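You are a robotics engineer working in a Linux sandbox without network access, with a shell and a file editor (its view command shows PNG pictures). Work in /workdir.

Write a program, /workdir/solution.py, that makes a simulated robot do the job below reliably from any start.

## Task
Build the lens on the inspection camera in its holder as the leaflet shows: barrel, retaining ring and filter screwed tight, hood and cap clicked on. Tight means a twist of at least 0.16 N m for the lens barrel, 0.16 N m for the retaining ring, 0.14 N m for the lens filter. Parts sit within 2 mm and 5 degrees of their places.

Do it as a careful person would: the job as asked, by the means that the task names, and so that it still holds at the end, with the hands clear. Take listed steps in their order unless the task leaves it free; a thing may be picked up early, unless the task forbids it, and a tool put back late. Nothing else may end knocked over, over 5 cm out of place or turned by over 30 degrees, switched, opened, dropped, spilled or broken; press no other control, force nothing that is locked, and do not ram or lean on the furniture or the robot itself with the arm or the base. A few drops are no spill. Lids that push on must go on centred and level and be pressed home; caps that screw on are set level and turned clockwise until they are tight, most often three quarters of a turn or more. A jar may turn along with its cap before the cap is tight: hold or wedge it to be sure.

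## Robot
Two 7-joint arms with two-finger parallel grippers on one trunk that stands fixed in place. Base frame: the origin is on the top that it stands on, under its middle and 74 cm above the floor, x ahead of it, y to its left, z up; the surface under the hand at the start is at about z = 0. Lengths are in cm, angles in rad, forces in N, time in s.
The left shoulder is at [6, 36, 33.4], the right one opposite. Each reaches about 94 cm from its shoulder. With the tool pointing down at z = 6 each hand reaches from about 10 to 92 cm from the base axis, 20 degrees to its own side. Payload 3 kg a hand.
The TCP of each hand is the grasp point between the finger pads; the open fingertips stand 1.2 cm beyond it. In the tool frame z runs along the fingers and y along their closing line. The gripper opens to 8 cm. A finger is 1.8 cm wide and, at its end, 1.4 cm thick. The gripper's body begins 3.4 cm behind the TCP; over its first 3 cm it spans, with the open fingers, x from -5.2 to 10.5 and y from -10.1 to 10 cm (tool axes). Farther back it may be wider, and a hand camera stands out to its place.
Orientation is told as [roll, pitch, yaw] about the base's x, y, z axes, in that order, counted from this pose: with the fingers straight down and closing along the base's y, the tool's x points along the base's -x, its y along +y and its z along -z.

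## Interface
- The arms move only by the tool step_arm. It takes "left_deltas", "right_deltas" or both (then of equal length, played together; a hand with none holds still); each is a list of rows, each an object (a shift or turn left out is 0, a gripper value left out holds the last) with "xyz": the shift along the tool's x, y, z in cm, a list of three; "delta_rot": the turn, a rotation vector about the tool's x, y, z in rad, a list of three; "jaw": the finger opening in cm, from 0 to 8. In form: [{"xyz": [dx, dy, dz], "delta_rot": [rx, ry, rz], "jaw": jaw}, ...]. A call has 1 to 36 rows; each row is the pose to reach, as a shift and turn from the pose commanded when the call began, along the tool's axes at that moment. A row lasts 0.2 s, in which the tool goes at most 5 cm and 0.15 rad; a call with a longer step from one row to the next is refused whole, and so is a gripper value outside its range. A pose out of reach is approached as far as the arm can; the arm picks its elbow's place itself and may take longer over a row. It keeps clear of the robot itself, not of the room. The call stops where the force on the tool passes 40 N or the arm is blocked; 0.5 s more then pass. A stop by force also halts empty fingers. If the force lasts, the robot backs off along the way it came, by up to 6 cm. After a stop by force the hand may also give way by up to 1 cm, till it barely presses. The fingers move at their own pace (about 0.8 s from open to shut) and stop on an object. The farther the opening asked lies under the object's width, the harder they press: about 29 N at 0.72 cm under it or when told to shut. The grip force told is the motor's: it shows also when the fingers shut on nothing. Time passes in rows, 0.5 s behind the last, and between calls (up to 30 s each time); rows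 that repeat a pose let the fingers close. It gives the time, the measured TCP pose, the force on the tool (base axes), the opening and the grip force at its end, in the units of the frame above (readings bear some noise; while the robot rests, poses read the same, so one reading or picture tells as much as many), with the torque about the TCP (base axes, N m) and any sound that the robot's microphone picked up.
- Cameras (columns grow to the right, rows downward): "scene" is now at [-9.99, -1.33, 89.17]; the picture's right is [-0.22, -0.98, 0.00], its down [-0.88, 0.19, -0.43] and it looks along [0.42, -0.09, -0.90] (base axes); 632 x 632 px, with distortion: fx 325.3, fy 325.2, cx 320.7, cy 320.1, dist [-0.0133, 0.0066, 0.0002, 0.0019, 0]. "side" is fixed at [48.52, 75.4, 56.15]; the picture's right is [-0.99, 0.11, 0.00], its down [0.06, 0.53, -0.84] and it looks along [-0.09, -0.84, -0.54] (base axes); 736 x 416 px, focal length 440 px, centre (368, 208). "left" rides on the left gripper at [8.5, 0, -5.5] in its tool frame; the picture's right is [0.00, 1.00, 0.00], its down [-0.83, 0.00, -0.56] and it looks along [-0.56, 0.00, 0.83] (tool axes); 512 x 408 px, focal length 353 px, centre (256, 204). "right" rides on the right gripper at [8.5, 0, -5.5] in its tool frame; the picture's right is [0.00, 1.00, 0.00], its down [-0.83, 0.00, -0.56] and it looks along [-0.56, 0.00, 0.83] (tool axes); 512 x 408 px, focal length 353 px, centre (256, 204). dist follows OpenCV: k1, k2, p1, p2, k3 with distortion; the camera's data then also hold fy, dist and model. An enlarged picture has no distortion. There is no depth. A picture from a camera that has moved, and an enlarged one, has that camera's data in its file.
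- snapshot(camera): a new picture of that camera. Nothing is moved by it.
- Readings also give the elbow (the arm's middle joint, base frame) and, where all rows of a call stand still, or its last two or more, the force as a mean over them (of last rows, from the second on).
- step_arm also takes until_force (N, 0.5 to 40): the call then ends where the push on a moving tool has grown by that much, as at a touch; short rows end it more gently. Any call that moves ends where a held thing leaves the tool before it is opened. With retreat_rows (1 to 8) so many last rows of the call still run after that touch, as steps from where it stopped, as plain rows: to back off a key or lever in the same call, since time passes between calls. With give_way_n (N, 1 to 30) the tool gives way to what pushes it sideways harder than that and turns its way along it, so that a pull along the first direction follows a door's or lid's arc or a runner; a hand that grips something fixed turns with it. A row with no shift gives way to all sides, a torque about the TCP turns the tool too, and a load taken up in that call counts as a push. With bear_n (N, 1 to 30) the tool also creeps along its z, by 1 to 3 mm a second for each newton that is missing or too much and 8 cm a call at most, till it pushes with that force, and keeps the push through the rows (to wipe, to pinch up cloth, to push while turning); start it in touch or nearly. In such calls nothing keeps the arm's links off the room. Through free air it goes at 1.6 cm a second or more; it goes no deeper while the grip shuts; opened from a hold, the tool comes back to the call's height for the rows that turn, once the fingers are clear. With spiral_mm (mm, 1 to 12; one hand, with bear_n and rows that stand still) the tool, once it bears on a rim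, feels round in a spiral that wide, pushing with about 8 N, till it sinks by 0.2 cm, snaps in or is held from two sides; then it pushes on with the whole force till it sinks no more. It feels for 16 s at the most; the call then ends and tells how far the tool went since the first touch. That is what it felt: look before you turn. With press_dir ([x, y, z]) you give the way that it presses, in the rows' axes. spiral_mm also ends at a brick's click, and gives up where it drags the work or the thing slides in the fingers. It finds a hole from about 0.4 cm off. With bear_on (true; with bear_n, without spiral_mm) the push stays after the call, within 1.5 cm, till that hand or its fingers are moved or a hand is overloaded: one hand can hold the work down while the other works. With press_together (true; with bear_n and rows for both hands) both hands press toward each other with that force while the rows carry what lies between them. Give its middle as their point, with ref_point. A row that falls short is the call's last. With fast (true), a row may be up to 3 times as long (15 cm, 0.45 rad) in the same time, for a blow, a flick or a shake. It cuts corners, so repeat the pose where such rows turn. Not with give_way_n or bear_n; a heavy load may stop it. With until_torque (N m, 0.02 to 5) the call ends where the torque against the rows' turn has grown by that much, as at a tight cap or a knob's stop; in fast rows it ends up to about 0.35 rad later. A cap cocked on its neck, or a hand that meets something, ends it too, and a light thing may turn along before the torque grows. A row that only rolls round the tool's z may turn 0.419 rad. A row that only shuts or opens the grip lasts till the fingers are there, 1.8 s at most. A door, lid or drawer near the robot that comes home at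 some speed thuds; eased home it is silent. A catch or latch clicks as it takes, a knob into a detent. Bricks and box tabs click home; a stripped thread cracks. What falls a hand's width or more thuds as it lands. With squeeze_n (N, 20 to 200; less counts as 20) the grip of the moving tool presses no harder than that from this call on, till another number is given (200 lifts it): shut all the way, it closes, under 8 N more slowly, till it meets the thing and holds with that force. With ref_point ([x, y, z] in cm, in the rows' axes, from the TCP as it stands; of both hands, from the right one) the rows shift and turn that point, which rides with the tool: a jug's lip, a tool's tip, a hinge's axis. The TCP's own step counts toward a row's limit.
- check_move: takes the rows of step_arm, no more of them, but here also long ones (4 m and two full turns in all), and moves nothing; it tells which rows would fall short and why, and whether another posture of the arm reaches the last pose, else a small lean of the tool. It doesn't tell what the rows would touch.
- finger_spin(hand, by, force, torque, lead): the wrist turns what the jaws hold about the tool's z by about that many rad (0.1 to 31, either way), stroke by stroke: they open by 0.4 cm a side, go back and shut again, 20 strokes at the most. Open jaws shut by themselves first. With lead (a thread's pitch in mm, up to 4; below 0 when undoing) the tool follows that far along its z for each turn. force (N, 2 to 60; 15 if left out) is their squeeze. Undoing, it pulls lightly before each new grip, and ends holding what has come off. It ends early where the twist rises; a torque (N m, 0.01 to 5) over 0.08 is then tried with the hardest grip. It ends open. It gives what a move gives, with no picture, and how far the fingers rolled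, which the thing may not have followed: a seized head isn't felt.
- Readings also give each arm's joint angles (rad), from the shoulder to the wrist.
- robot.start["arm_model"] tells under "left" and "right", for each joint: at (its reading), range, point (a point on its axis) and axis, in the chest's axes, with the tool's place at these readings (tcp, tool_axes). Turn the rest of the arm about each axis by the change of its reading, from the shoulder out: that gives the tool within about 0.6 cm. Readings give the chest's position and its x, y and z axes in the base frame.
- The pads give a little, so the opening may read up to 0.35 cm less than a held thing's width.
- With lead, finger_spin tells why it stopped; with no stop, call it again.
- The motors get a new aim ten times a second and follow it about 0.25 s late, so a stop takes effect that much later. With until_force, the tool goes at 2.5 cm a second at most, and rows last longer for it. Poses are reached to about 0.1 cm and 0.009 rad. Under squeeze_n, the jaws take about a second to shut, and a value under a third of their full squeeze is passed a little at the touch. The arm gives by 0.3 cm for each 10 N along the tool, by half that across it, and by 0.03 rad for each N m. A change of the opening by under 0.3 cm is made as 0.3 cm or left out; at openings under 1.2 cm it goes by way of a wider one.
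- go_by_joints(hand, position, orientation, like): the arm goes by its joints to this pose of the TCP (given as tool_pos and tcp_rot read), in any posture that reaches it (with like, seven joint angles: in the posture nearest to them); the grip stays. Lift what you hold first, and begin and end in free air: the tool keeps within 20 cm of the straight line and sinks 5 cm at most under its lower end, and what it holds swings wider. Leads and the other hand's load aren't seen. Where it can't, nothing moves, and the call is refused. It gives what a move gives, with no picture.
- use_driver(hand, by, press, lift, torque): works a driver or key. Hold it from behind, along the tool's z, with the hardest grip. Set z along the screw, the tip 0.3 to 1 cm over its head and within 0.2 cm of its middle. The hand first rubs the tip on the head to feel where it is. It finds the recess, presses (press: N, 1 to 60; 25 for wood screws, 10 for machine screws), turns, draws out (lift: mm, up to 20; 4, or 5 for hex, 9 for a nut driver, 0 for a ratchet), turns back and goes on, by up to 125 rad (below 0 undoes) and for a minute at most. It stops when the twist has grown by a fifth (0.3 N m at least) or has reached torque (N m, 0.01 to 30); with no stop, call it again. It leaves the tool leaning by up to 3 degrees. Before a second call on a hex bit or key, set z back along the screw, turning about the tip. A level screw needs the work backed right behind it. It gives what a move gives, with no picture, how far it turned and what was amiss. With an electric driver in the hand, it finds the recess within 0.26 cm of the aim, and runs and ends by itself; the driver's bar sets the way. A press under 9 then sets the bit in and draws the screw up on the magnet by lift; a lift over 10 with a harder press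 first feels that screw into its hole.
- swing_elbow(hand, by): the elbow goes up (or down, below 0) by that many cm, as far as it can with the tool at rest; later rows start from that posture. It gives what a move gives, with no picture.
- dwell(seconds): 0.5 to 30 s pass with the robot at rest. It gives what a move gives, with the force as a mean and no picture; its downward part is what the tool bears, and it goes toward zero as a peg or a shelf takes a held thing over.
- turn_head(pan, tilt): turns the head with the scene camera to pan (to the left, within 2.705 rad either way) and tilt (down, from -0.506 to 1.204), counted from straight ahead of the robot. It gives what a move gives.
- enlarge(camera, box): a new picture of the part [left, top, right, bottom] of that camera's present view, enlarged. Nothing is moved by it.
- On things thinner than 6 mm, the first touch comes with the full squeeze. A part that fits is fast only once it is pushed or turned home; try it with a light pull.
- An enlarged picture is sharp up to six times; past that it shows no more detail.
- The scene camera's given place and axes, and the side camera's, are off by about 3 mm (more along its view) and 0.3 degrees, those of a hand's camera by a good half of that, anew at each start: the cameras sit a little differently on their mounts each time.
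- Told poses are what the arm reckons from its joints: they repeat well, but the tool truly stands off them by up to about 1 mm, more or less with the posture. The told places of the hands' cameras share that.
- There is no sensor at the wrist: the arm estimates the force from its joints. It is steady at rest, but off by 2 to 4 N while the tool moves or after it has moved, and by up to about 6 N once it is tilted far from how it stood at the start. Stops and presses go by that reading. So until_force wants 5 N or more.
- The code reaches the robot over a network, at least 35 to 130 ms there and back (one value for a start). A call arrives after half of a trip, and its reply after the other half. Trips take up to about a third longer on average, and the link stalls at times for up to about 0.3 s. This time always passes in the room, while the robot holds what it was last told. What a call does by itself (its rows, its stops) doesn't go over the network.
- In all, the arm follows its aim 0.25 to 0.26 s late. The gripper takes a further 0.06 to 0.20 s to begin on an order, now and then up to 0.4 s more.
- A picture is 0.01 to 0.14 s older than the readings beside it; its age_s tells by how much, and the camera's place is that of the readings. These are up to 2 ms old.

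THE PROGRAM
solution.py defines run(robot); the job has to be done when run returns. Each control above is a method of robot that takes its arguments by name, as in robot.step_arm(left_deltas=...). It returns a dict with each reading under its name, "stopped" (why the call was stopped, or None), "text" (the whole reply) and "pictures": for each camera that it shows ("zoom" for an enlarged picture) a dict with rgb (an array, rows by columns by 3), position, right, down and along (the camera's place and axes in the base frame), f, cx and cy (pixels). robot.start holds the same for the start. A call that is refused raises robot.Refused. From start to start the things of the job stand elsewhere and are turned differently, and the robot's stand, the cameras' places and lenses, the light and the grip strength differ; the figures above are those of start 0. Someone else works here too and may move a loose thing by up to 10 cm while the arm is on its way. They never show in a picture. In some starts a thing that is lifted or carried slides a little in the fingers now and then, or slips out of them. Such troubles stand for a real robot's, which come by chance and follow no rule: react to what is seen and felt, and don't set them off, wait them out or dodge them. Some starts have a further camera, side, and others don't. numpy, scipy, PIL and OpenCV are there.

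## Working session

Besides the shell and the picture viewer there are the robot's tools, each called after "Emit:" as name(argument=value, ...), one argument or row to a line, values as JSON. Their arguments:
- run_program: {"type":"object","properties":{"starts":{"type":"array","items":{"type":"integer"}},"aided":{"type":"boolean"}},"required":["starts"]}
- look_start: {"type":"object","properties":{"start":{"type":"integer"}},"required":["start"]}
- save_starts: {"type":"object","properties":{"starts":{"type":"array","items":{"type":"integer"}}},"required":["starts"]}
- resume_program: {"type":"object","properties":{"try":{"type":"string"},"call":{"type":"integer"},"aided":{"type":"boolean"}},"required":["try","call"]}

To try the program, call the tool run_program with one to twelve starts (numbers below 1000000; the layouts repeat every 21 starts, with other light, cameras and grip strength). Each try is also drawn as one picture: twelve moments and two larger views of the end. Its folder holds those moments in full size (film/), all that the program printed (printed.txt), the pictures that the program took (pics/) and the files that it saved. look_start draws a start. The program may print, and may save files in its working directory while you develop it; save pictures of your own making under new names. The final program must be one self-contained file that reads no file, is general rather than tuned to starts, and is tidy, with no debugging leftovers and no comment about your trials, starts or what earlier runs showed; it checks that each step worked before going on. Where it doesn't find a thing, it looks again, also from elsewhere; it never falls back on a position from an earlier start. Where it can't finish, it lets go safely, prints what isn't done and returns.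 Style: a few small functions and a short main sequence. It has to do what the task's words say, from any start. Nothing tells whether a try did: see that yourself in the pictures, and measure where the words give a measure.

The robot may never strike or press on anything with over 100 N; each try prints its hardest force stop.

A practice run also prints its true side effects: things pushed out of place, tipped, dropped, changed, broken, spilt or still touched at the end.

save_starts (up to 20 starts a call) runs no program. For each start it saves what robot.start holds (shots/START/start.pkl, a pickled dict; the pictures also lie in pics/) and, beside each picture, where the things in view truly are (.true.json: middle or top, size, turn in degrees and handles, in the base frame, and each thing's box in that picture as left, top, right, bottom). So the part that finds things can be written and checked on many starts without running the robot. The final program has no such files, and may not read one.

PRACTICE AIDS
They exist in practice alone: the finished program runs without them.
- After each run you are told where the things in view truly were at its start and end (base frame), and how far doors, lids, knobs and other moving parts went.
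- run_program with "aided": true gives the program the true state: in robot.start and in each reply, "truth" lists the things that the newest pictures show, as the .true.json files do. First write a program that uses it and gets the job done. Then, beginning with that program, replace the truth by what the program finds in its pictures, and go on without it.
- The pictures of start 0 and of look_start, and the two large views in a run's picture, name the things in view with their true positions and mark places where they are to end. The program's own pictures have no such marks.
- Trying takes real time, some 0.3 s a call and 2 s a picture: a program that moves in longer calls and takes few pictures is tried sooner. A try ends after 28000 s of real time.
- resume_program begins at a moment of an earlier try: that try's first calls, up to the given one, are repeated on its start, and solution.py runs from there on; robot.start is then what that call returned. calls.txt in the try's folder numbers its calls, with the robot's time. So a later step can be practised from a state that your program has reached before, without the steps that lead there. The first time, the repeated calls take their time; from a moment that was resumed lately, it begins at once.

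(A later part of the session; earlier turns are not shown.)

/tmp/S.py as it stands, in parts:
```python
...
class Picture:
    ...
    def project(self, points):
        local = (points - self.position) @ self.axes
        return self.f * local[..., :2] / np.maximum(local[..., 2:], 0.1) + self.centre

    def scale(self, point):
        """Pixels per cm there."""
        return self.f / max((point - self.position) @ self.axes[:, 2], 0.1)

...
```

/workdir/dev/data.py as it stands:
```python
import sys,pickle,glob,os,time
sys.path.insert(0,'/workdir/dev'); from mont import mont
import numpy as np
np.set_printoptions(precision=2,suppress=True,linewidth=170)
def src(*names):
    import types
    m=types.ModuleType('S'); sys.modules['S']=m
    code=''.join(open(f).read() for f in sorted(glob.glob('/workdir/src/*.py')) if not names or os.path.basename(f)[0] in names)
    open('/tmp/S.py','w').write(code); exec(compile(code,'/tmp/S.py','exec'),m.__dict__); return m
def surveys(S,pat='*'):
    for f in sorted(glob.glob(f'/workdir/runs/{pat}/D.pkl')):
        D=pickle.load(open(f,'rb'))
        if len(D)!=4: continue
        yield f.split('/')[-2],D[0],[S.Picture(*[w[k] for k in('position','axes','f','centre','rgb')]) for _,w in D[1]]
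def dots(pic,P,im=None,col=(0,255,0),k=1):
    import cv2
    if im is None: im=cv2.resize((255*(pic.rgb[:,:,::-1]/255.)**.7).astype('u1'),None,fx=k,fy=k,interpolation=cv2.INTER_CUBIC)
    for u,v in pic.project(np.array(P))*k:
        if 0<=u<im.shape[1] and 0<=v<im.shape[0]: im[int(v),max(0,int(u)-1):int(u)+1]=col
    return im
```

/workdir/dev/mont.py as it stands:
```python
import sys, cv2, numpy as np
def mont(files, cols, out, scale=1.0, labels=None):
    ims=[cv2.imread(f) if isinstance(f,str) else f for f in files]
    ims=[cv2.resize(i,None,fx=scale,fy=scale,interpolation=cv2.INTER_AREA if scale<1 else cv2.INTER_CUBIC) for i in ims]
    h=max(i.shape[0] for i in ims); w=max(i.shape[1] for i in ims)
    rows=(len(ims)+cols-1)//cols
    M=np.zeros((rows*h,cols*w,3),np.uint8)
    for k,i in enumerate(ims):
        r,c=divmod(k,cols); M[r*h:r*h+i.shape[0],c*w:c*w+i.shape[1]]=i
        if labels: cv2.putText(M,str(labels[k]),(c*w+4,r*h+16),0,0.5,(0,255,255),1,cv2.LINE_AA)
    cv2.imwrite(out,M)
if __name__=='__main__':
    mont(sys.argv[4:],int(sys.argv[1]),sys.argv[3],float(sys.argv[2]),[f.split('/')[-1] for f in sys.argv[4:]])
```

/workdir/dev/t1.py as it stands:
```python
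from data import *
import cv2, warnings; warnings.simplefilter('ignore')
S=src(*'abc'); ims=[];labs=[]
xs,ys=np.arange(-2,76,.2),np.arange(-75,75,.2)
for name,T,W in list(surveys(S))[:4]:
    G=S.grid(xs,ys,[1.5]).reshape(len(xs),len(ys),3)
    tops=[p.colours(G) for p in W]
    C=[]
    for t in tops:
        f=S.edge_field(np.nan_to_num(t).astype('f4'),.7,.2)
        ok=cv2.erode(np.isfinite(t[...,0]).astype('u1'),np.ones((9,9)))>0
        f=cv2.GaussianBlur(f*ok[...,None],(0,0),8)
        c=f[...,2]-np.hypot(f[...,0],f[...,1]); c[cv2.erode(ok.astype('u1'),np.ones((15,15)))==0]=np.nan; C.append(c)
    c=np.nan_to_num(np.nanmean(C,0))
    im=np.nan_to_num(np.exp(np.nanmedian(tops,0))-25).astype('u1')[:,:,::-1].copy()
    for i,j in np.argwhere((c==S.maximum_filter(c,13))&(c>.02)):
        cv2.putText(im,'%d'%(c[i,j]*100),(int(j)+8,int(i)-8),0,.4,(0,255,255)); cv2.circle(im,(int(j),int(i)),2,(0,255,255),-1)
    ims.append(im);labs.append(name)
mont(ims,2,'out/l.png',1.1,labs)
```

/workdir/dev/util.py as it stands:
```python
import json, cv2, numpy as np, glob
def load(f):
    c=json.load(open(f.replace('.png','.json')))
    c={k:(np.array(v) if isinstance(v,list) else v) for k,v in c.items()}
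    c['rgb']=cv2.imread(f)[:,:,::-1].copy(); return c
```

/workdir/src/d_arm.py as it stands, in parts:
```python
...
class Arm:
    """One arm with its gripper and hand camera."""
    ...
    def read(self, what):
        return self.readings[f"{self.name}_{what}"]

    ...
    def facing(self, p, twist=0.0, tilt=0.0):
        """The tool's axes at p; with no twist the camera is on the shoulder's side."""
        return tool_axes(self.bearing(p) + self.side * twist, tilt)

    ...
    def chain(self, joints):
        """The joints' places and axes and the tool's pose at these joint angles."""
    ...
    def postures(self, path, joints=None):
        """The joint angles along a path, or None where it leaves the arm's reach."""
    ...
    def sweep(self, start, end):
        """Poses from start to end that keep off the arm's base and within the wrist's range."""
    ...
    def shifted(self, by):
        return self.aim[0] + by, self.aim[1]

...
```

Emit:
run_program(
  starts=[1,2,3,5,6,9,13,16],
  aided=true,
)

```text
start 1: the program ran to its end; ended at 41 s after 36 calls; force stops 0; side effects: none; picture: runs/011_start1/film.png
truly, at the start (base frame, cm): rear lens cell middle [47.2, 43.5, 0.7], turned -98.0 degrees; short spacer middle [34.3, 26.7, 1.4], turned -107.0 degrees; second lens cell middle [44.4, 10.9, 0.8], turned 51.0 degrees; aperture stop middle [18.5, 10.9, 0.7], turned 115.0 degrees; third lens cell middle [45.1, 24.8, 0.7], turned 1.0 degrees; long spacer middle [38.7, 41.2, 1.7], turned -7.0 degrees; front lens cell middle [12.2, 15.7, 0.8], turned -103.0 degrees; iris ring middle [29.0, -16.6, 1.5], turned -77.0 degrees; scale ring middle [26.0, -40.4, 0.6], turned -179.0 degrees; focus ring middle [43.0, 2.7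, 1.8], turned -24.0 degrees; lens barrel middle [8.2, -22.1, 2.2], turned 33.0 degrees; retaining ring middle [29.1, -27.0, 1.8], turned 75.0 degrees; lens filter middle [16.5, -24.0, 0.7], turned -8.0 degrees; lens hood middle [37.7, -10.4, 2.1], turned -30.0 degrees; dust cap middle [27.3, 38.9, 1.5], turned 163.0 degrees; kit tray middle [32.0, 31.2, 0.9], turned -90.0 degrees
truly, at the end (base frame, cm): rear lens cell middle [47.2, 43.5, 0.7], turned -98.0 degrees; short spacer middle [34.3, 26.7, 1.4], turned -107.0 degrees; second lens cell middle [44.4, 10.9, 0.8], turned 51.0 degrees; aperture stop middle [18.5, 10.9, 0.7], turned 115.0 degrees; third lens cell middle [45.1, 24.8, 0.7], turned 1.0 degrees; long spacer middle [38.7, 41.2, 1.7], turned -7.0 degrees; front lens cell middle [12.2, 15.7, 0.8], turned -103.0 degrees; iris ring middle [29.0, -16.6, 1.5], turned -77.0 degrees; scale ring middle [26.0, -40.4, 0.6], turned -179.0 degrees; focus ring middle [43.0, 2.7, 1.8], turned -24.0 degrees; lens barrel middle [8.2, -22.1, 2.2], turned 33.0 degrees; retaining ring middle [29.1, -27.0, 1.8], turned 75.0 degrees; lens filter middle [16.5, -24.0, 0.7], turned -8.0 degrees; lens hood middle [37.7, -10.4, 2.1], turned -30.0 degrees; dust cap middle [27.3, 38.9, 1.5], turned 163.0 degrees

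start 2: the program crashed; ended at 7 s after 2 calls; force stops 0; side effects: none; picture: runs/011_start2/film.png
truly, at the start (base frame, cm): rear lens cell middle [35.4, 19.1, 1.5], turned -40.0 degrees; short spacer middle [18.0, 32.8, 0.6], turned -119.0 degrees; second lens cell middle [31.0, 44.4, 1.6], turned 101.0 degrees; aperture stop middle [36.3, 32.6, 1.5], turned -73.0 degrees; third lens cell middle [29.5, 51.7, 0.7], turned 115.0 degrees; long spacer middle [50.6, 35.7, 0.9], turned 91.0 degrees; front lens cell middle [30.0, 31.6, 1.6], turned 31.0 degrees; iris ring middle [14.1, -20.8, 0.7], turned -175.0 degrees; scale ring middle [36.0, -29.9, 1.4], turned 139.0 degrees; focus ring middle [30.1, -3.6, 2.6], turned -143.0 degrees; lens barrel middle [40.6, -7.0, 3.0], turned 73.0 degrees; retaining ring middle [27.2, -12.0, 1.8], turned 178.0 degrees; lens filter middle [19.9, 6.5, 0.7], turned -123.0 degrees; lens hood middle [26.6, -31.3, 2.1], turned -84.0 degrees; dust cap middle [40.9, 8.4, 0.7], turned 107.0 degrees; leaflet middle [58.3, 1.1, 13.3], turned -96.0 degrees
truly, at the end (base frame, cm): rear lens cell middle [35.4, 19.1, 1.5], turned -40.0 degrees; short spacer middle [18.0, 32.8, 0.6], turned -119.0 degrees; second lens cell middle [31.0, 44.4, 1.6], turned 101.0 degrees; aperture stop middle [36.3, 32.6, 1.5], turned -73.0 degrees; third lens cell middle [29.5, 51.7, 0.7], turned 115.0 degrees; long spacer middle [50.6, 35.7, 0.9], turned 91.0 degrees; front lens cell middle [30.0, 31.6, 1.6], turned 31.0 degrees; iris ring middle [14.1, -20.8, 0.7], turned -175.0 degrees; scale ring middle [36.0, -29.9, 1.4], turned 139.0 degrees; focus ring middle [30.1, -3.6, 2.6], turned -143.0 degrees; lens barrel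 middle [40.6, -7.0, 3.0], turned 73.0 degrees; retaining ring middle [27.2, -12.0, 1.8], turned 178.0 degrees; lens filter middle [19.9, 6.5, 0.7], turned -123.0 degrees; lens hood middle [26.6, -31.3, 2.1], turned -84.0 degrees; dust cap middle [40.9, 8.4, 0.7], turned 107.0 degrees
Traceback (most recent call last):
  File "solution.py", line 439, in run
    for a in arms: a.park()
                   ~~~~~~^^
  File "solution.py", line 431, in park
    self.go([raised, *self.sweep(raised, (p, self.facing(p)))])
    ~~~~~~~^^^^^^^^^^^^^^^^^^^^^^^^^^^^^^^^^^^^^^^^^^^^^^^^^^^^
  File "solution.py", line 418, in go
    raise Trouble(f"the {self.name} hand did not arrive: {stopped or 'out of reach'}")
<run_path>.Trouble: the right hand did not arrive: stopped in row 15 (right hand): the arm was blocked (forearm on something outside); the commanded pose is now the measured one

start 3: the program ran to its end; ended at 42 s after 36 calls; force stops 0; side effects: none; picture: runs/011_start3/film.png
truly, at the start (base frame, cm): rear lens cell middle [50.2, 36.2, 0.7], turned -101.0 degrees; short spacer middle [43.3, 5.2, 0.6], turned -111.0 degrees; second lens cell middle [18.7, 5.4, 0.8], turned 57.0 degrees; aperture stop middle [40.8, 50.2, 0.7], turned -17.0 degrees; third lens cell middle [25.6, 36.5, 1.5], turned 4.0 degrees; long spacer middle [26.8, 21.1, 1.7], turned 158.0 degrees; front lens cell middle [35.5, 19.8, 1.6], turned 114.0 degrees; iris ring middle [26.1, -15.0, 1.5], turned 150.0 degrees; scale ring middle [8.3, -20.7, 0.6], turned -92.0 degrees; focus ring middle [37.3, -41.2, 1.8], turned 179.0 degrees; lens barrel middle [38.3, -29.3, 3.0], turned -92.0 degrees; retaining ring middle [35.4, -8.4, 1.8], turned 63.0 degrees; lens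 filter middle [30.3, -24.4, 1.5], turned 14.0 degrees; lens hood middle [37.9, -19.0, 2.1], turned 98.0 degrees; dust cap middle [18.8, 20.8, 0.7], turned -147.0 degrees; leaflet middle [59.2, 3.0, 13.3], turned -85.0 degrees
truly, at the end (base frame, cm): rear lens cell middle [50.2, 36.2, 0.7], turned -101.0 degrees; short spacer middle [43.3, 5.2, 0.6], turned -111.0 degrees; second lens cell middle [18.7, 5.4, 0.8], turned 57.0 degrees; aperture stop middle [40.8, 50.2, 0.7], turned -17.0 degrees; third lens cell middle [25.6, 36.5, 1.5], turned 4.0 degrees; long spacer middle [26.8, 21.1, 1.7], turned 158.0 degrees; front lens cell middle [35.5, 19.8, 1.6], turned 114.0 degrees; iris ring middle [26.1, -15.0, 1.5], turned 150.0 degrees; scale ring middle [8.3, -20.7, 0.6], turned -92.0 degrees; focus ring middle [37.3, -41.2, 1.8], turned 179.0 degrees; lens barrel middle [38.3, -29.3, 3.0], turned -92.0 degrees; retaining ring middle [35.4, -8.4, 1.8], turned 63.0 degrees; lens filter middle [30.3, -24.4, 1.5], turned 14.0 degrees; lens hood middle [37.9, -19.0, 2.1], turned 98.0 degrees; dust cap middle [18.8, 20.8, 0.7], turned -147.0 degrees

start 5: the program crashed; ended at 42 s after 36 calls; force stops 0; side effects: none; picture: runs/011_start5/film.png
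truly, at the start (base frame, cm): rear lens cell middle [30.3, 27.6, 1.5], turned 150.0 degrees; short spacer middle [47.7, 39.4, 0.6], turned -151.0 degrees; second lens cell middle [36.2, 54.5, 0.8], turned 100.0 degrees; aperture stop middle [38.2, 4.6, 0.7], turned 177.0 degrees; third lens cell middle [21.1, 26.0, 1.5], turned -73.0 degrees; long spacer middle [22.7, 44.7, 1.7], turned 66.0 degrees; front lens cell middle [40.1, 25.1, 0.8], turned -158.0 degrees; iris ring middle [31.8, -20.8, 1.5], turned -64.0 degrees; scale ring middle [14.0, -11.8, 0.6], turned 174.0 degrees; focus ring middle [31.7, -8.0, 2.6], turned 93.0 degrees; lens barrel middle [35.3, -39.6, 2.2], turned -13.0 degrees; retaining ring middle [11.1, 12.7, 1.0], turned 115.0 degrees; lens filter middle [22.7, -4.6, 1.5], turned 31.0 degrees; lens hood middle [44.9, -24.3, 1.3], turned 94.0 degrees; dust cap middle [10.5, 21.3, 0.7], turned -79.0 degrees; leaflet middle [54.6, 8.0, 13.3], turned -92.0 degrees
truly, at the end (base frame, cm): rear lens cell middle [30.3, 27.6, 1.5], turned 150.0 degrees; short spacer middle [47.7, 39.4, 0.6], turned -151.0 degrees; second lens cell middle [36.2, 54.5, 0.8], turned 100.0 degrees; aperture stop middle [38.2, 4.6, 0.7], turned 177.0 degrees; third lens cell middle [21.1, 26.0, 1.5], turned -73.0 degrees; long spacer middle [22.7, 44.7, 1.7], turned 66.0 degrees; front lens cell middle [40.1, 25.1, 0.8], turned -158.0 degrees; iris ring middle [31.8, -20.8, 1.5], turned -64.0 degrees; scale ring middle [14.0, -11.8, 0.6], turned 174.0 degrees; focus ring middle [31.7, -8.0, 2.6], turned 93.0 degrees; lens barrel middle [35.3, -39.6, 2.2], turned -13.0 degrees; retaining ring middle [11.1, 12.7, 1.0], turned 115.0 degrees; lens filter middle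 [22.7, -4.6, 1.5], turned 31.0 degrees; lens hood middle [44.9, -24.3, 1.3], turned 94.0 degrees; dust cap middle [10.5, 21.3, 0.7], turned -79.0 degrees
Traceback (most recent call last):
  File "solution.py", line 448, in run
    a.park()
    ~~~~~~^^
  File "solution.py", line 431, in park
    self.go([raised, *self.sweep(raised, (p, self.facing(p)))])
    ~~~~~~~^^^^^^^^^^^^^^^^^^^^^^^^^^^^^^^^^^^^^^^^^^^^^^^^^^^^
  File "solution.py", line 418, in go
    raise Trouble(f"the {self.name} hand did not arrive: {stopped or 'out of reach'}")
<run_path>.Trouble: the right hand did not arrive: stopped in row 9 (right hand): the arm was blocked (forearm on something outside); the commanded pose is now the measured one

start 6: the program ran to its end; ended at 41 s after 36 calls; force stops 0; side effects: none; picture: runs/011_start6/film.png
truly, at the start (base frame, cm): rear lens cell middle [41.7, 51.6, 0.7], turned 137.0 degrees; short spacer middle [49.6, 38.2, 0.6], turned 164.0 degrees; second lens cell middle [36.9, 27.8, 1.6], turned -56.0 degrees; aperture stop middle [45.2, 23.7, 0.7], turned -3.0 degrees; third lens cell middle [10.5, 9.6, 0.7], turned -72.0 degrees; long spacer middle [19.6, 43.6, 0.9], turned -157.0 degrees; front lens cell middle [26.1, 22.4, 1.6], turned 146.0 degrees; iris ring middle [7.9, -18.8, 0.7], turned 2.0 degrees; scale ring middle [39.7, -31.7, 1.4], turned 179.0 degrees; focus ring middle [37.8, -22.0, 2.6], turned -128.0 degrees; lens barrel middle [39.2, -6.7, 3.0], turned 57.0 degrees; retaining ring middle [43.3, 5.4, 1.0], turned -172.0 degrees; lens filter middle [31.7, -5.7, 1.5], turned 2.0 degrees; lens hood middle [18.2, -8.2, 1.3], turned 173.0 degrees; dust cap middle [20.8, 8.6, 0.7], turned -53.0 degrees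; leaflet middle [59.5, -1.1, 13.3], turned -89.0 degrees
truly, at the end (base frame, cm): rear lens cell middle [41.7, 51.6, 0.7], turned 137.0 degrees; short spacer middle [49.6, 38.2, 0.6], turned 164.0 degrees; second lens cell middle [36.9, 27.8, 1.6], turned -56.0 degrees; aperture stop middle [45.2, 23.7, 0.7], turned -3.0 degrees; third lens cell middle [10.5, 9.6, 0.7], turned -72.0 degrees; long spacer middle [19.6, 43.6, 0.9], turned -157.0 degrees; front lens cell middle [26.1, 22.4, 1.6], turned 146.0 degrees; iris ring middle [7.9, -18.8, 0.7], turned 2.0 degrees; scale ring middle [39.7, -31.7, 1.4], turned 179.0 degrees; focus ring middle [37.8, -22.0, 2.6], turned -128.0 degrees; lens barrel middle [39.2, -6.7, 3.0], turned 57.0 degrees; retaining ring middle [43.3, 5.4, 1.0], turned -172.0 degrees; lens filter middle [31.7, -5.7, 1.5], turned 2.0 degrees; lens hood middle [18.2, -8.2, 1.3], turned 173.0 degrees; dust cap middle [20.8, 8.6, 0.7], turned -53.0 degrees

start 9: the program ran to its end; ended at 45 s after 36 calls; force stops 0; side effects: none; picture: runs/011_start9/film.png
truly, at the start (base frame, cm): rear lens cell middle [46.4, 8.0, 0.7], turned 73.0 degrees; short spacer middle [44.9, 42.3, 1.4], turned -142.0 degrees; second lens cell middle [17.7, 42.2, 0.8], turned 56.0 degrees; aperture stop middle [28.3, 32.2, 1.5], turned -144.0 degrees; third lens cell middle [33.8, 42.4, 1.5], turned 74.0 degrees; long spacer middle [34.3, 17.3, 1.7], turned 56.0 degrees; front lens cell middle [47.6, 30.1, 0.8], turned -24.0 degrees; iris ring middle [19.0, -2.0, 0.7], turned 8.0 degrees; scale ring middle [27.8, -29.0, 1.4], turned -90.0 degrees; focus ring middle [36.2, -26.1, 2.6], turned 176.0 degrees; lens barrel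 middle [28.9, -40.8, 2.2], turned -19.0 degrees; retaining ring middle [13.0, -14.7, 1.0], turned 87.0 degrees; lens filter middle [47.2, -23.0, 0.7], turned -4.0 degrees; lens hood middle [37.8, -7.5, 2.1], turned -166.0 degrees; dust cap middle [18.5, 7.3, 0.7], turned 32.0 degrees; kit tray middle [35.1, 30.7, 0.9], turned -99.0 degrees
truly, at the end (base frame, cm): rear lens cell middle [46.4, 8.0, 0.7], turned 73.0 degrees; short spacer middle [44.9, 42.3, 1.4], turned -142.0 degrees; second lens cell middle [17.7, 42.2, 0.8], turned 56.0 degrees; aperture stop middle [28.3, 32.2, 1.5], turned -144.0 degrees; third lens cell middle [33.8, 42.4, 1.5], turned 74.0 degrees; long spacer middle [34.3, 17.3, 1.7], turned 56.0 degrees; front lens cell middle [47.6, 30.1, 0.8], turned -24.0 degrees; iris ring middle [19.0, -2.0, 0.7], turned 8.0 degrees; scale ring middle [27.8, -29.0, 1.4], turned -90.0 degrees; focus ring middle [36.2, -26.1, 2.6], turned 176.0 degrees; lens barrel middle [28.9, -40.8, 2.2], turned -19.0 degrees; retaining ring middle [13.0, -14.7, 1.0], turned 87.0 degrees; lens filter middle [47.2, -23.0, 0.7], turned -4.0 degrees; lens hood middle [37.8, -7.5, 2.1], turned -166.0 degrees; dust cap middle [18.5, 7.3, 0.7], turned 32.0 degrees

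start 13: the program crashed; ended at 42 s after 36 calls; force stops 0; side effects: none; picture: runs/011_start13/film.png
truly, at the start (base frame, cm): rear lens cell middle [24.4, 42.0, 1.5], turned 5.0 degrees; short spacer middle [42.9, 10.7, 0.6], turned -128.0 degrees; second lens cell middle [33.3, 54.3, 0.8], turned 40.0 degrees; aperture stop middle [24.5, 33.3, 1.5], turned 106.0 degrees; third lens cell middle [22.1, 11.0, 0.7], turned 13.0 degrees; long spacer middle [32.4, 41.5, 1.7], turned 28.0 degrees; front lens cell middle [44.3, 23.0, 0.8], turned 147.0 degrees; iris ring middle [17.1, -4.4, 0.7], turned 130.0 degrees; scale ring middle [54.3, -18.4, 0.6], turned -155.0 degrees; focus ring middle [16.5, 3.9, 1.8], turned -168.0 degrees; lens barrel middle [30.1, -22.2, 3.0], turned 84.0 degrees; retaining ring middle [24.5, -41.3, 1.0], turned 119.0 degrees; lens filter middle [8.4, -15.2, 0.7], turned 23.0 degrees; lens hood middle [38.1, -9.2, 2.1], turned -57.0 degrees; dust cap middle [26.6, 20.1, 1.5], turned -135.0 degrees; leaflet middle [60.4, 14.3, 13.3], turned -91.0 degrees
truly, at the end (base frame, cm): rear lens cell middle [24.4, 42.0, 1.5], turned 5.0 degrees; short spacer middle [42.9, 10.7, 0.6], turned -128.0 degrees; second lens cell middle [33.3, 54.3, 0.8], turned 40.0 degrees; aperture stop middle [24.5, 33.3, 1.5], turned 106.0 degrees; third lens cell middle [22.1, 11.0, 0.7], turned 13.0 degrees; long spacer middle [32.4, 41.5, 1.7], turned 28.0 degrees; front lens cell middle [44.3, 23.0, 0.8], turned 147.0 degrees; iris ring middle [17.1, -4.4, 0.7], turned 130.0 degrees; scale ring middle [54.3, -18.4, 0.6], turned -155.0 degrees; focus ring middle [16.5, 3.9, 1.8], turned -168.0 degrees; lens barrel middle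 [30.1, -22.2, 3.0], turned 84.0 degrees; retaining ring middle [24.5, -41.3, 1.0], turned 119.0 degrees; lens filter middle [8.4, -15.2, 0.7], turned 23.0 degrees; lens hood middle [38.1, -9.2, 2.1], turned -57.0 degrees; dust cap middle [26.6, 20.1, 1.5], turned -135.0 degrees; kit tray middle [32.0, -17.3, 0.9], turned -90.0 degrees
Traceback (most recent call last):
  File "solution.py", line 448, in run
    a.park()
    ~~~~~~^^
  File "solution.py", line 431, in park
    self.go([raised, *self.sweep(raised, (p, self.facing(p)))])
    ~~~~~~~^^^^^^^^^^^^^^^^^^^^^^^^^^^^^^^^^^^^^^^^^^^^^^^^^^^^
  File "solution.py", line 418, in go
    raise Trouble(f"the {self.name} hand did not arrive: {stopped or 'out of reach'}")
<run_path>.Trouble: the right hand did not arrive: stopped in row 9 (right hand): the arm was blocked (forearm on something outside); the commanded pose is now the measured one

start 16: the program ran to its end; ended at 42 s after 36 calls; force stops 0; side effects: none; picture: runs/011_start16/film.png
truly, at the start (base frame, cm): rear lens cell middle [43.6, 1.1, 0.7], turned -100.0 degrees; short spacer middle [34.5, 30.4, 1.4], turned -127.0 degrees; second lens cell middle [26.7, 40.3, 1.6], turned 10.0 degrees; aperture stop middle [41.7, 8.4, 0.7], turned -125.0 degrees; third lens cell middle [22.0, 31.1, 1.5], turned -145.0 degrees; long spacer middle [53.7, 26.5, 0.9], turned -15.0 degrees; front lens cell middle [13.9, 5.0, 0.8], turned -25.0 degrees; iris ring middle [23.2, -17.2, 1.5], turned -147.0 degrees; scale ring middle [12.6, -11.6, 0.6], turned 174.0 degrees; focus ring middle [33.3, -28.3, 2.6], turned 5.0 degrees; lens barrel middle [55.2, -29.8, 2.2], turned 52.0 degrees; retaining ring middle [20.9, 5.7, 1.0],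 turned 16.0 degrees; lens filter middle [31.3, -5.7, 1.5], turned 26.0 degrees; lens hood middle [30.2, -13.2, 2.1], turned -81.0 degrees; dust cap middle [33.7, 46.9, 1.5], turned 50.0 degrees; leaflet middle [58.5, -1.2, 13.3], turned -91.0 degrees
truly, at the end (base frame, cm): rear lens cell middle [43.6, 1.1, 0.7], turned -100.0 degrees; short spacer middle [34.5, 30.4, 1.4], turned -127.0 degrees; second lens cell middle [26.7, 40.3, 1.6], turned 10.0 degrees; aperture stop middle [41.7, 8.4, 0.7], turned -125.0 degrees; third lens cell middle [22.0, 31.1, 1.5], turned -145.0 degrees; long spacer middle [53.7, 26.5, 0.9], turned -15.0 degrees; front lens cell middle [13.9, 5.0, 0.8], turned -25.0 degrees; iris ring middle [23.2, -17.2, 1.5], turned -147.0 degrees; scale ring middle [12.6, -11.6, 0.6], turned 174.0 degrees; focus ring middle [33.3, -28.3, 2.6], turned 5.0 degrees; lens barrel middle [55.2, -29.8, 2.2], turned 52.0 degrees; retaining ring middle [20.9, 5.7, 1.0], turned 16.0 degrees; lens filter middle [31.3, -5.7, 1.5], turned 26.0 degrees; lens hood middle [30.2, -13.2, 2.1], turned -81.0 degrees; dust cap middle [33.7, 46.9, 1.5], turned 50.0 degrees
```

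```bash
cd /workdir && ls runs/011_start13/film runs/011_start2/film | tr '\n' ' '; python3 dev/mont.py 3 0.8 out/m.png runs/011_start13/film/11* runs/011_start2/film/11* runs/011_start5/film/11* shots/13/pics/*side.png shots/12/pics/*scene.png shots/19/pics/*scene.png; python3 - <<'E'
import pickle,numpy as np
np.set_printoptions(precision=2,suppress=True,linewidth=170)
d=pickle.load(open('shots/13/start.pkl','rb')); m=d['arm_model']['right']
for k in m: print(k,np.array(m[k]).tolist())
E
```

```text
runs/011_start13/film: 00_0s.png 01_7s.png 02_7s.png 03_13s.png 04_19s.png 05_25s.png 06_25s.png 07_31s.png 08_37s.png 09_42s.png 10_42s.png 11_42s.png  runs/011_start2/film: 00_0s.png 01_0s.png 02_0s.png 03_7s.png 04_7s.png 05_7s.png 06_7s.png 07_7s.png 08_7s.png 09_7s.png 10_7s.png 11_7s.png at [0.65781, 0.40509, 0.08116, 1.52367, -0.03368, 1.21405, 0.74386]
range [[-2.86234, 2.86234], [-1.72788, 1.72788], [-2.86234, 2.86234], [0.10472, 3.03687], [-2.86234, 2.86234], [-0.57596, 3.12414], [-3.64774, 2.07694]]
point [[6.0, -36.0, 0.0], [6.0, -36.0, 0.0], [15.86, -28.38, 29.05], [21.43, -23.23, 25.8], [50.2, 2.89, 20.12], [50.2, 2.89, 20.12], [56.67, 8.85, 9.42]]
axis [[0.0, 0.0, 1.0], [-0.6114, 0.7913, 0.0], [0.3119, 0.241, 0.919], [-0.6684, 0.7432, 0.0319], [0.6892, 0.6349, -0.3492], [-0.6774, 0.7356, 0.0004], [-0.0002, 0.0004, -1.0]]
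slides [False, False, False, False, False, False, False]
tcp [56.67, 8.86, -0.58]
tool_axes [[-1.0, -0.0004, 0.0002], [-0.0004, 1.0, 0.0004], [-0.0002, 0.0004, -1.0]]
```

View /workdir/out/m.png

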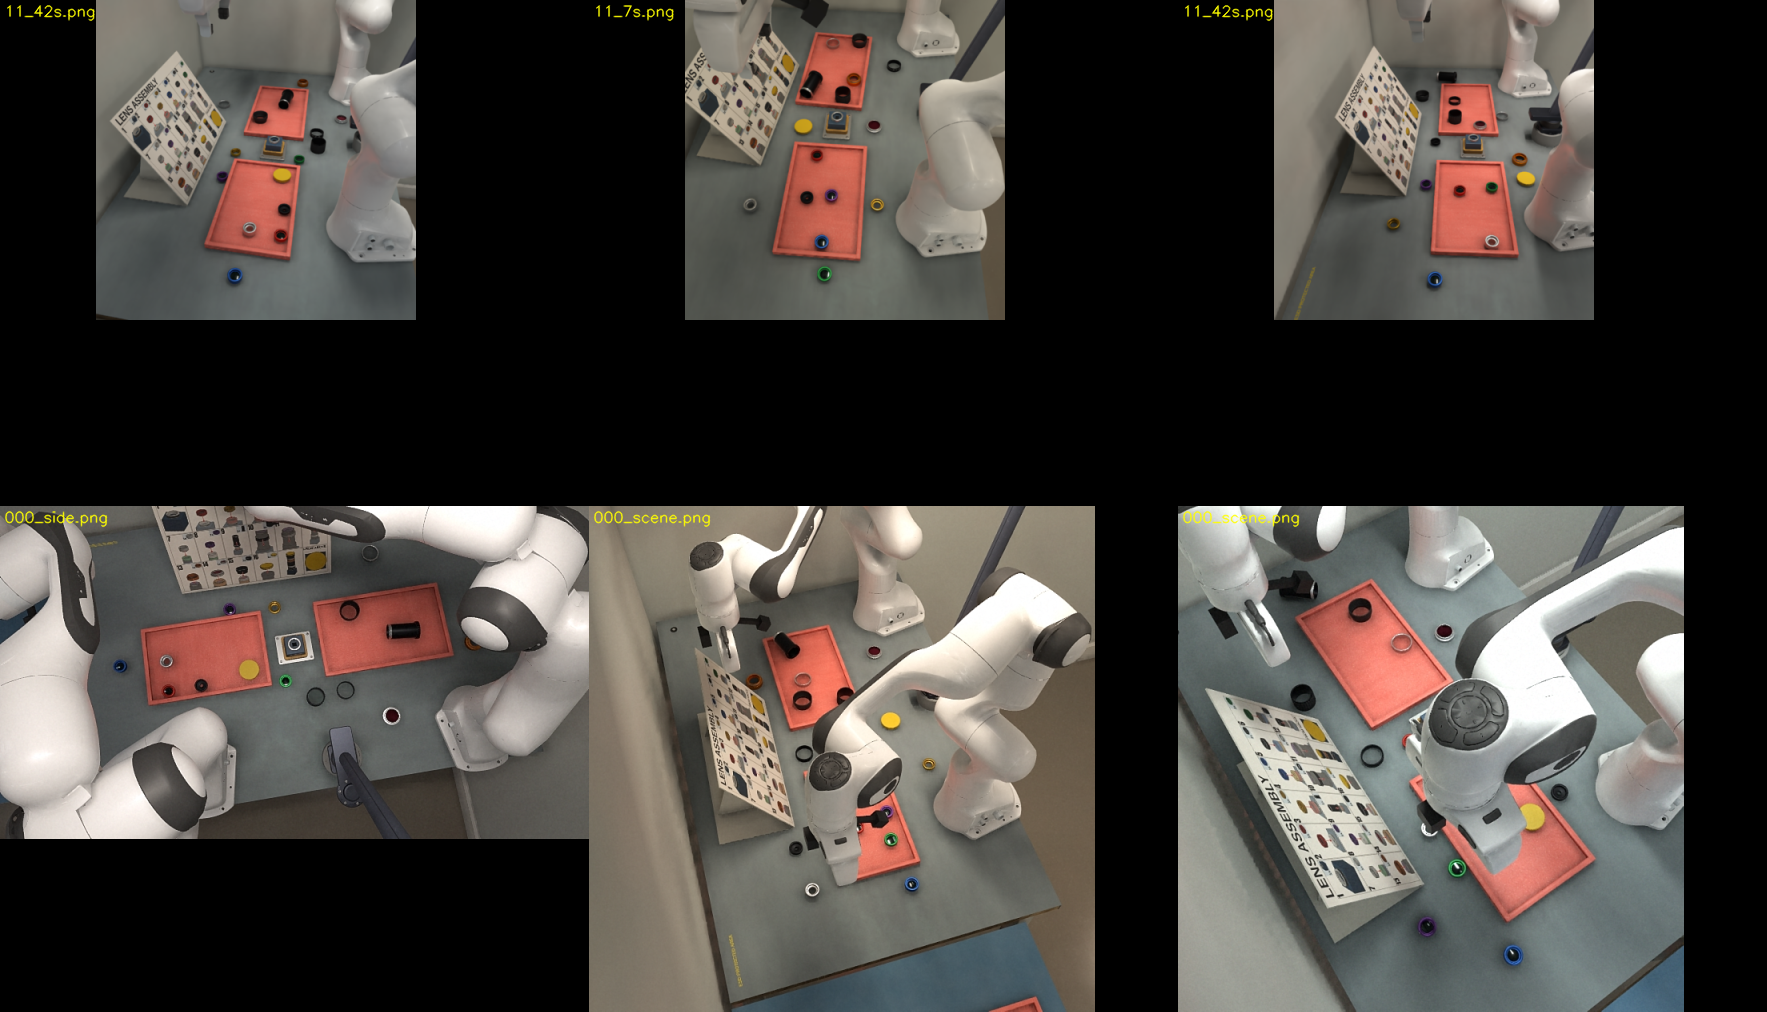

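```bash
cd /workdir && cat > dev/fake.py <<'E'
from data import *
class Fake:
    def __init__(s,n): s.start=pickle.load(open(f'/workdir/shots/{n}/start.pkl','rb'))
E
cat > dev/t2.py <<'E'
from fake import *
S=src()
for n in (2,13):
    r=Fake(n); a=S.Arm(r,'right',dict(r.start))
    p=a.shoulder*[1,1,0]+[33,2,50]; raised=a.shifted(max(0,36-a.aim[0][2])*S.UP)
    path=[raised,*a.sweep(raised,(p,a.facing(p)))]
    for q in a.postures(path)[::4]+a.postures(path)[-1:]:
        pl,ax,t,R=a.chain(q); print(q,'elbow',pl[3],'ax',ax[3],'wrist',pl[4])
# sphere overlay
import cv2
ims=[]
for n in (12,0,9):
    r=Fake(n); c=r.start['pictures']['scene']; pic=S.Picture(np.array(c['position']),np.stack([c['right'],c['down'],c['along']],1),c['f'],(c['cx'],c['cy']),c['rgb'])
    im=c['rgb'][:,:,::-1].copy()
    for h in('left','right'):
        a=S.Arm(r,h,dict(r.start)); pl,ax,t,R=a.chain(np.array(a.read('joint angles')))
        B=[(pl[1]+6.5*ax[1],6.3),(pl[1]-6.5*ax[1],6.3),(pl[2],6),(pl[3]+6*ax[3],6),(pl[3]-5.5*ax[3],6),(pl[4]-26*ax[4],6),(pl[4]-13*ax[4]+7*ax[5],4.5),(pl[4]+7.5*ax[5],5.5),(pl[4],5.3),(pl[6],5.3),(pl[6]-8*ax[6],5),(pl[6]-14*ax[6],5)]
        for q,rad in B: cv2.circle(im,tuple(int(v) for v in pic.project(q)),int(rad*pic.scale(q)),(0,255,0) if h=='left' else (0,0,255))
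    ims.append(im)
mont(ims,3,'out/l.png',.9)
E
python3 dev/t2.py
```

```text
[ 0.61  0.    0.09  1.99 -0.    1.15  0.7 ] elbow [ 12.43 -30.59  64.96] ax [-0.64  0.76  0.  ] wrist [41.8  -5.85 56.72]
[ 0.56 -0.28  0.01  2.19  0.    1.23  0.48] elbow [  5.31 -36.32  66.05] ax [-0.54  0.84 -0.  ] wrist [ 38.12 -15.33  60.94]
[ 0.5  -0.52 -0.09  2.29 -0.04  1.37  0.31] elbow [ -1.22 -40.78  64.89] ax [-0.41  0.91  0.04] wrist [ 34.61 -24.67  65.26]
[ 0.42 -0.7  -0.19  2.3  -0.12  1.54  0.19] elbow [ -6.33 -43.22  62.76] ax [-0.26  0.96  0.12] wrist [ 31.18 -33.77  69.59]
[ 0.4  -0.73 -0.22  2.29 -0.15  1.58  0.17] elbow [ -7.28 -43.5   62.27] ax [-0.22  0.96  0.15] wrist [ 30.35 -35.99  70.67]
[ 0.66  0.39  0.08  1.47 -0.03  1.29  0.74] elbow [ 21.09 -23.47  59.55] ax [-0.67  0.74  0.03] wrist [50.1   2.84 56.71]
[ 0.58  0.06  0.06  1.84 -0.    1.24  0.56] elbow [ 14.25 -29.96  64.44] ax [-0.6  0.8  0. ] wrist [45.43 -6.51 59.91]
[ 0.53 -0.22 -0.    2.08  0.    1.29  0.38] elbow [  6.9  -35.48  66.06] ax [-0.5   0.86  0.  ] wrist [ 40.72 -15.72  63.21]
[ 0.47 -0.48 -0.09  2.23 -0.04  1.39  0.25] elbow [ -0.15 -39.94  65.24] ax [-0.39  0.92  0.04] wrist [ 36.07 -24.82  66.52]
[ 0.39 -0.69 -0.18  2.29 -0.11  1.54  0.17] elbow [ -6.15 -42.57  62.99] ax [-0.25  0.96  0.11] wrist [ 31.48 -33.68  69.83]
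[ 0.36 -0.73 -0.2   2.29 -0.13  1.57  0.15] elbow [ -7.39 -42.86  62.39] ax [-0.21  0.97  0.13] wrist [ 30.35 -35.83  70.66]
```

View /workdir/out/l.png

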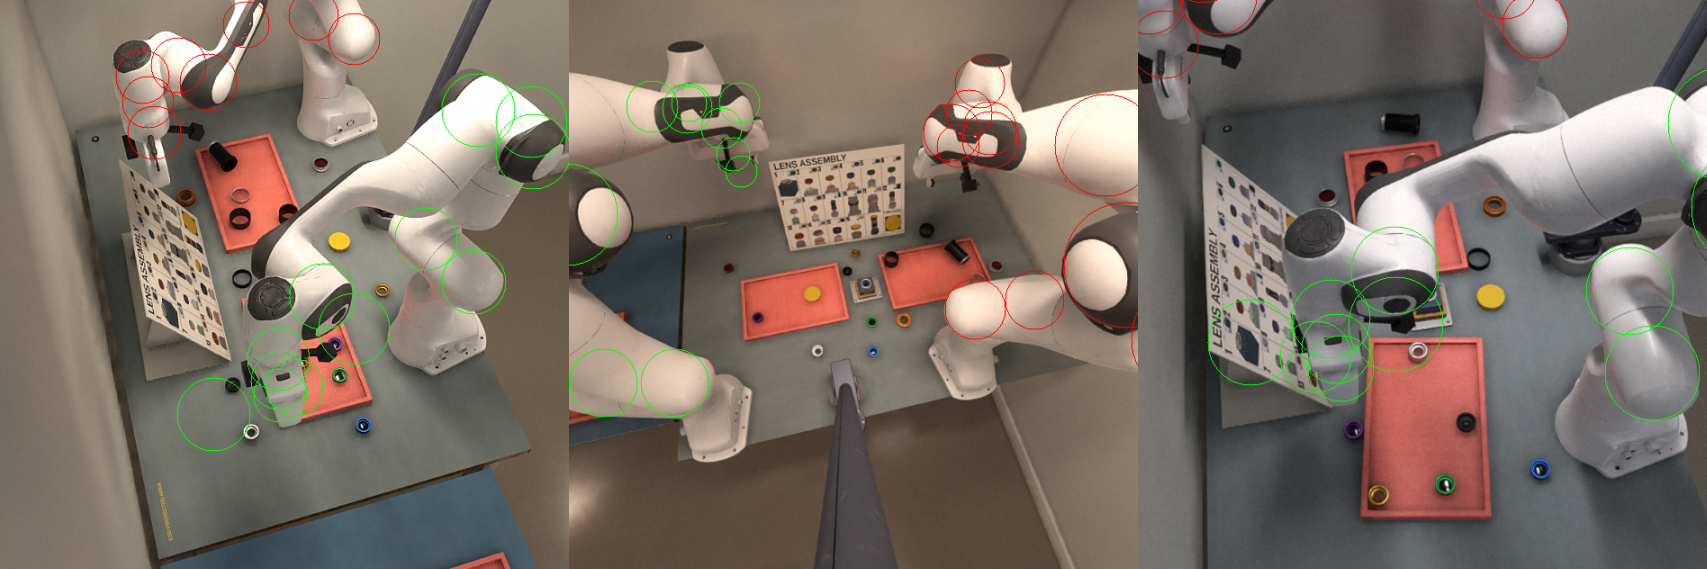

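```bash
cd /workdir && python3 - <<'E'
import pickle,numpy as np
d=pickle.load(open('shots/12/start.pkl','rb')); m=d['arm_model']['left']
for k in m: print(k,np.round(np.array(m[k])*1.,2).tolist())
print({k:v for k,v in d['pictures']['scene'].items() if k!='rgb'})
for s in range(21):
    d=pickle.load(open(f'shots/{s}/start.pkl','rb')); print(s,[np.round(np.array(d['arm_model'][h]['point'])[0],1).tolist() for h in('left','right')],d['chest position'],end='; ') if s<4 else 0
E
```

```text
at [-0.39, -0.38, -0.01, 2.49, -0.0, 1.03, -0.39]
range [[-2.86, 2.86], [-1.73, 1.73], [-2.86, 2.86], [0.1, 3.04], [-2.86, 2.86], [-0.58, 3.12], [-3.65, 2.08]]
point [[6.0, 36.0, 0.0], [6.0, 36.0, 0.0], [-4.83, 31.58, 29.36], [2.24, 34.54, 32.41], [36.52, 48.82, 19.62], [36.52, 48.82, 19.62], [44.64, 52.19, 8.92]]
axis [[0.0, 0.0, -1.0], [-0.38, 0.93, 0.0], [0.34, 0.14, -0.93], [-0.39, 0.92, -0.0], [-0.79, -0.33, 0.52], [-0.38, 0.92, 0.0], [0.0, -0.0, 1.0]]
slides [0.0, 0.0, 0.0, 0.0, 0.0, 0.0, 0.0]
tcp [44.63, 52.2, -1.08]
tool_axes [[-1.0, 0.0, 0.0], [0.0, 1.0, 0.0], [-0.0, 0.0, -1.0]]
{'position': array([ 59.16, 107.98, 152.34]), 'right': array([-0.9605,  0.2782,  0.    ]), 'down': array([ 0.2332,  0.805 , -0.5455]), 'along': array([-0.1518, -0.524 , -0.8381]), 'f': 836.8, 'cx': 320.7, 'cy': 320.1, 'fy': 836.6, 'dist': array([-0.0133,  0.0066,  0.0002,  0.0019,  0.    ]), 'model': 'radial', 'age_s': 0.123}
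0 [[6.0, 36.0, 0.0], [6.0, -36.0, 0.0]] [-0.01, 0.02, 33.4]; 1 [[6.0, 36.0, 0.0], [6.0, -36.0, 0.0]] [0.01, 0.0, 33.39]; 2 [[6.0, 36.0, 0.0], [6.0, -36.0, 0.0]] [-0.0, 0.01, 33.4]; 3 [[6.0, 36.0, 0.0], [6.0, -36.0, 0.0]] [-0.01, -0.02, 33.4]; 
```

```bash
cd /workdir && cat > dev/mkD.py <<'E'
# rebuild D.pkl from a run's pics
from data import *
from util import load
truth=pickle.load(open('dev/truth.pkl','rb'))
for run in sys.argv[1:]:
    W=[]
    for f in sorted(glob.glob(run+'/pics/*.png')):
        if os.path.basename(f).startswith('000'): continue
        c=load(f); w=dict(position=c['position'],axes=np.stack([c['right'],c['down'],c['along']],1),f=c['f'],centre=(c['cx'],c['cy']),rgb=c['rgb'])
        if W and np.allclose(W[-1][1]['position'],w['position'],atol=.05): continue
        W.append(('left' if 'left' in f else 'right',w))
    print(run,len(W)); pickle.dump((truth[int(run.split('start')[1])%21],W,[],None),open(run+'/D.pkl','wb'))
E
python3 dev/mkD.py runs/011_start13 runs/011_start5; sed -i 's/list(surveys(S))\[:4\]/list(surveys(S,"011*"))[:4]/' dev/t1.py; python3 dev/t1.py
```

```text
runs/011_start13 13
runs/011_start5 13
```

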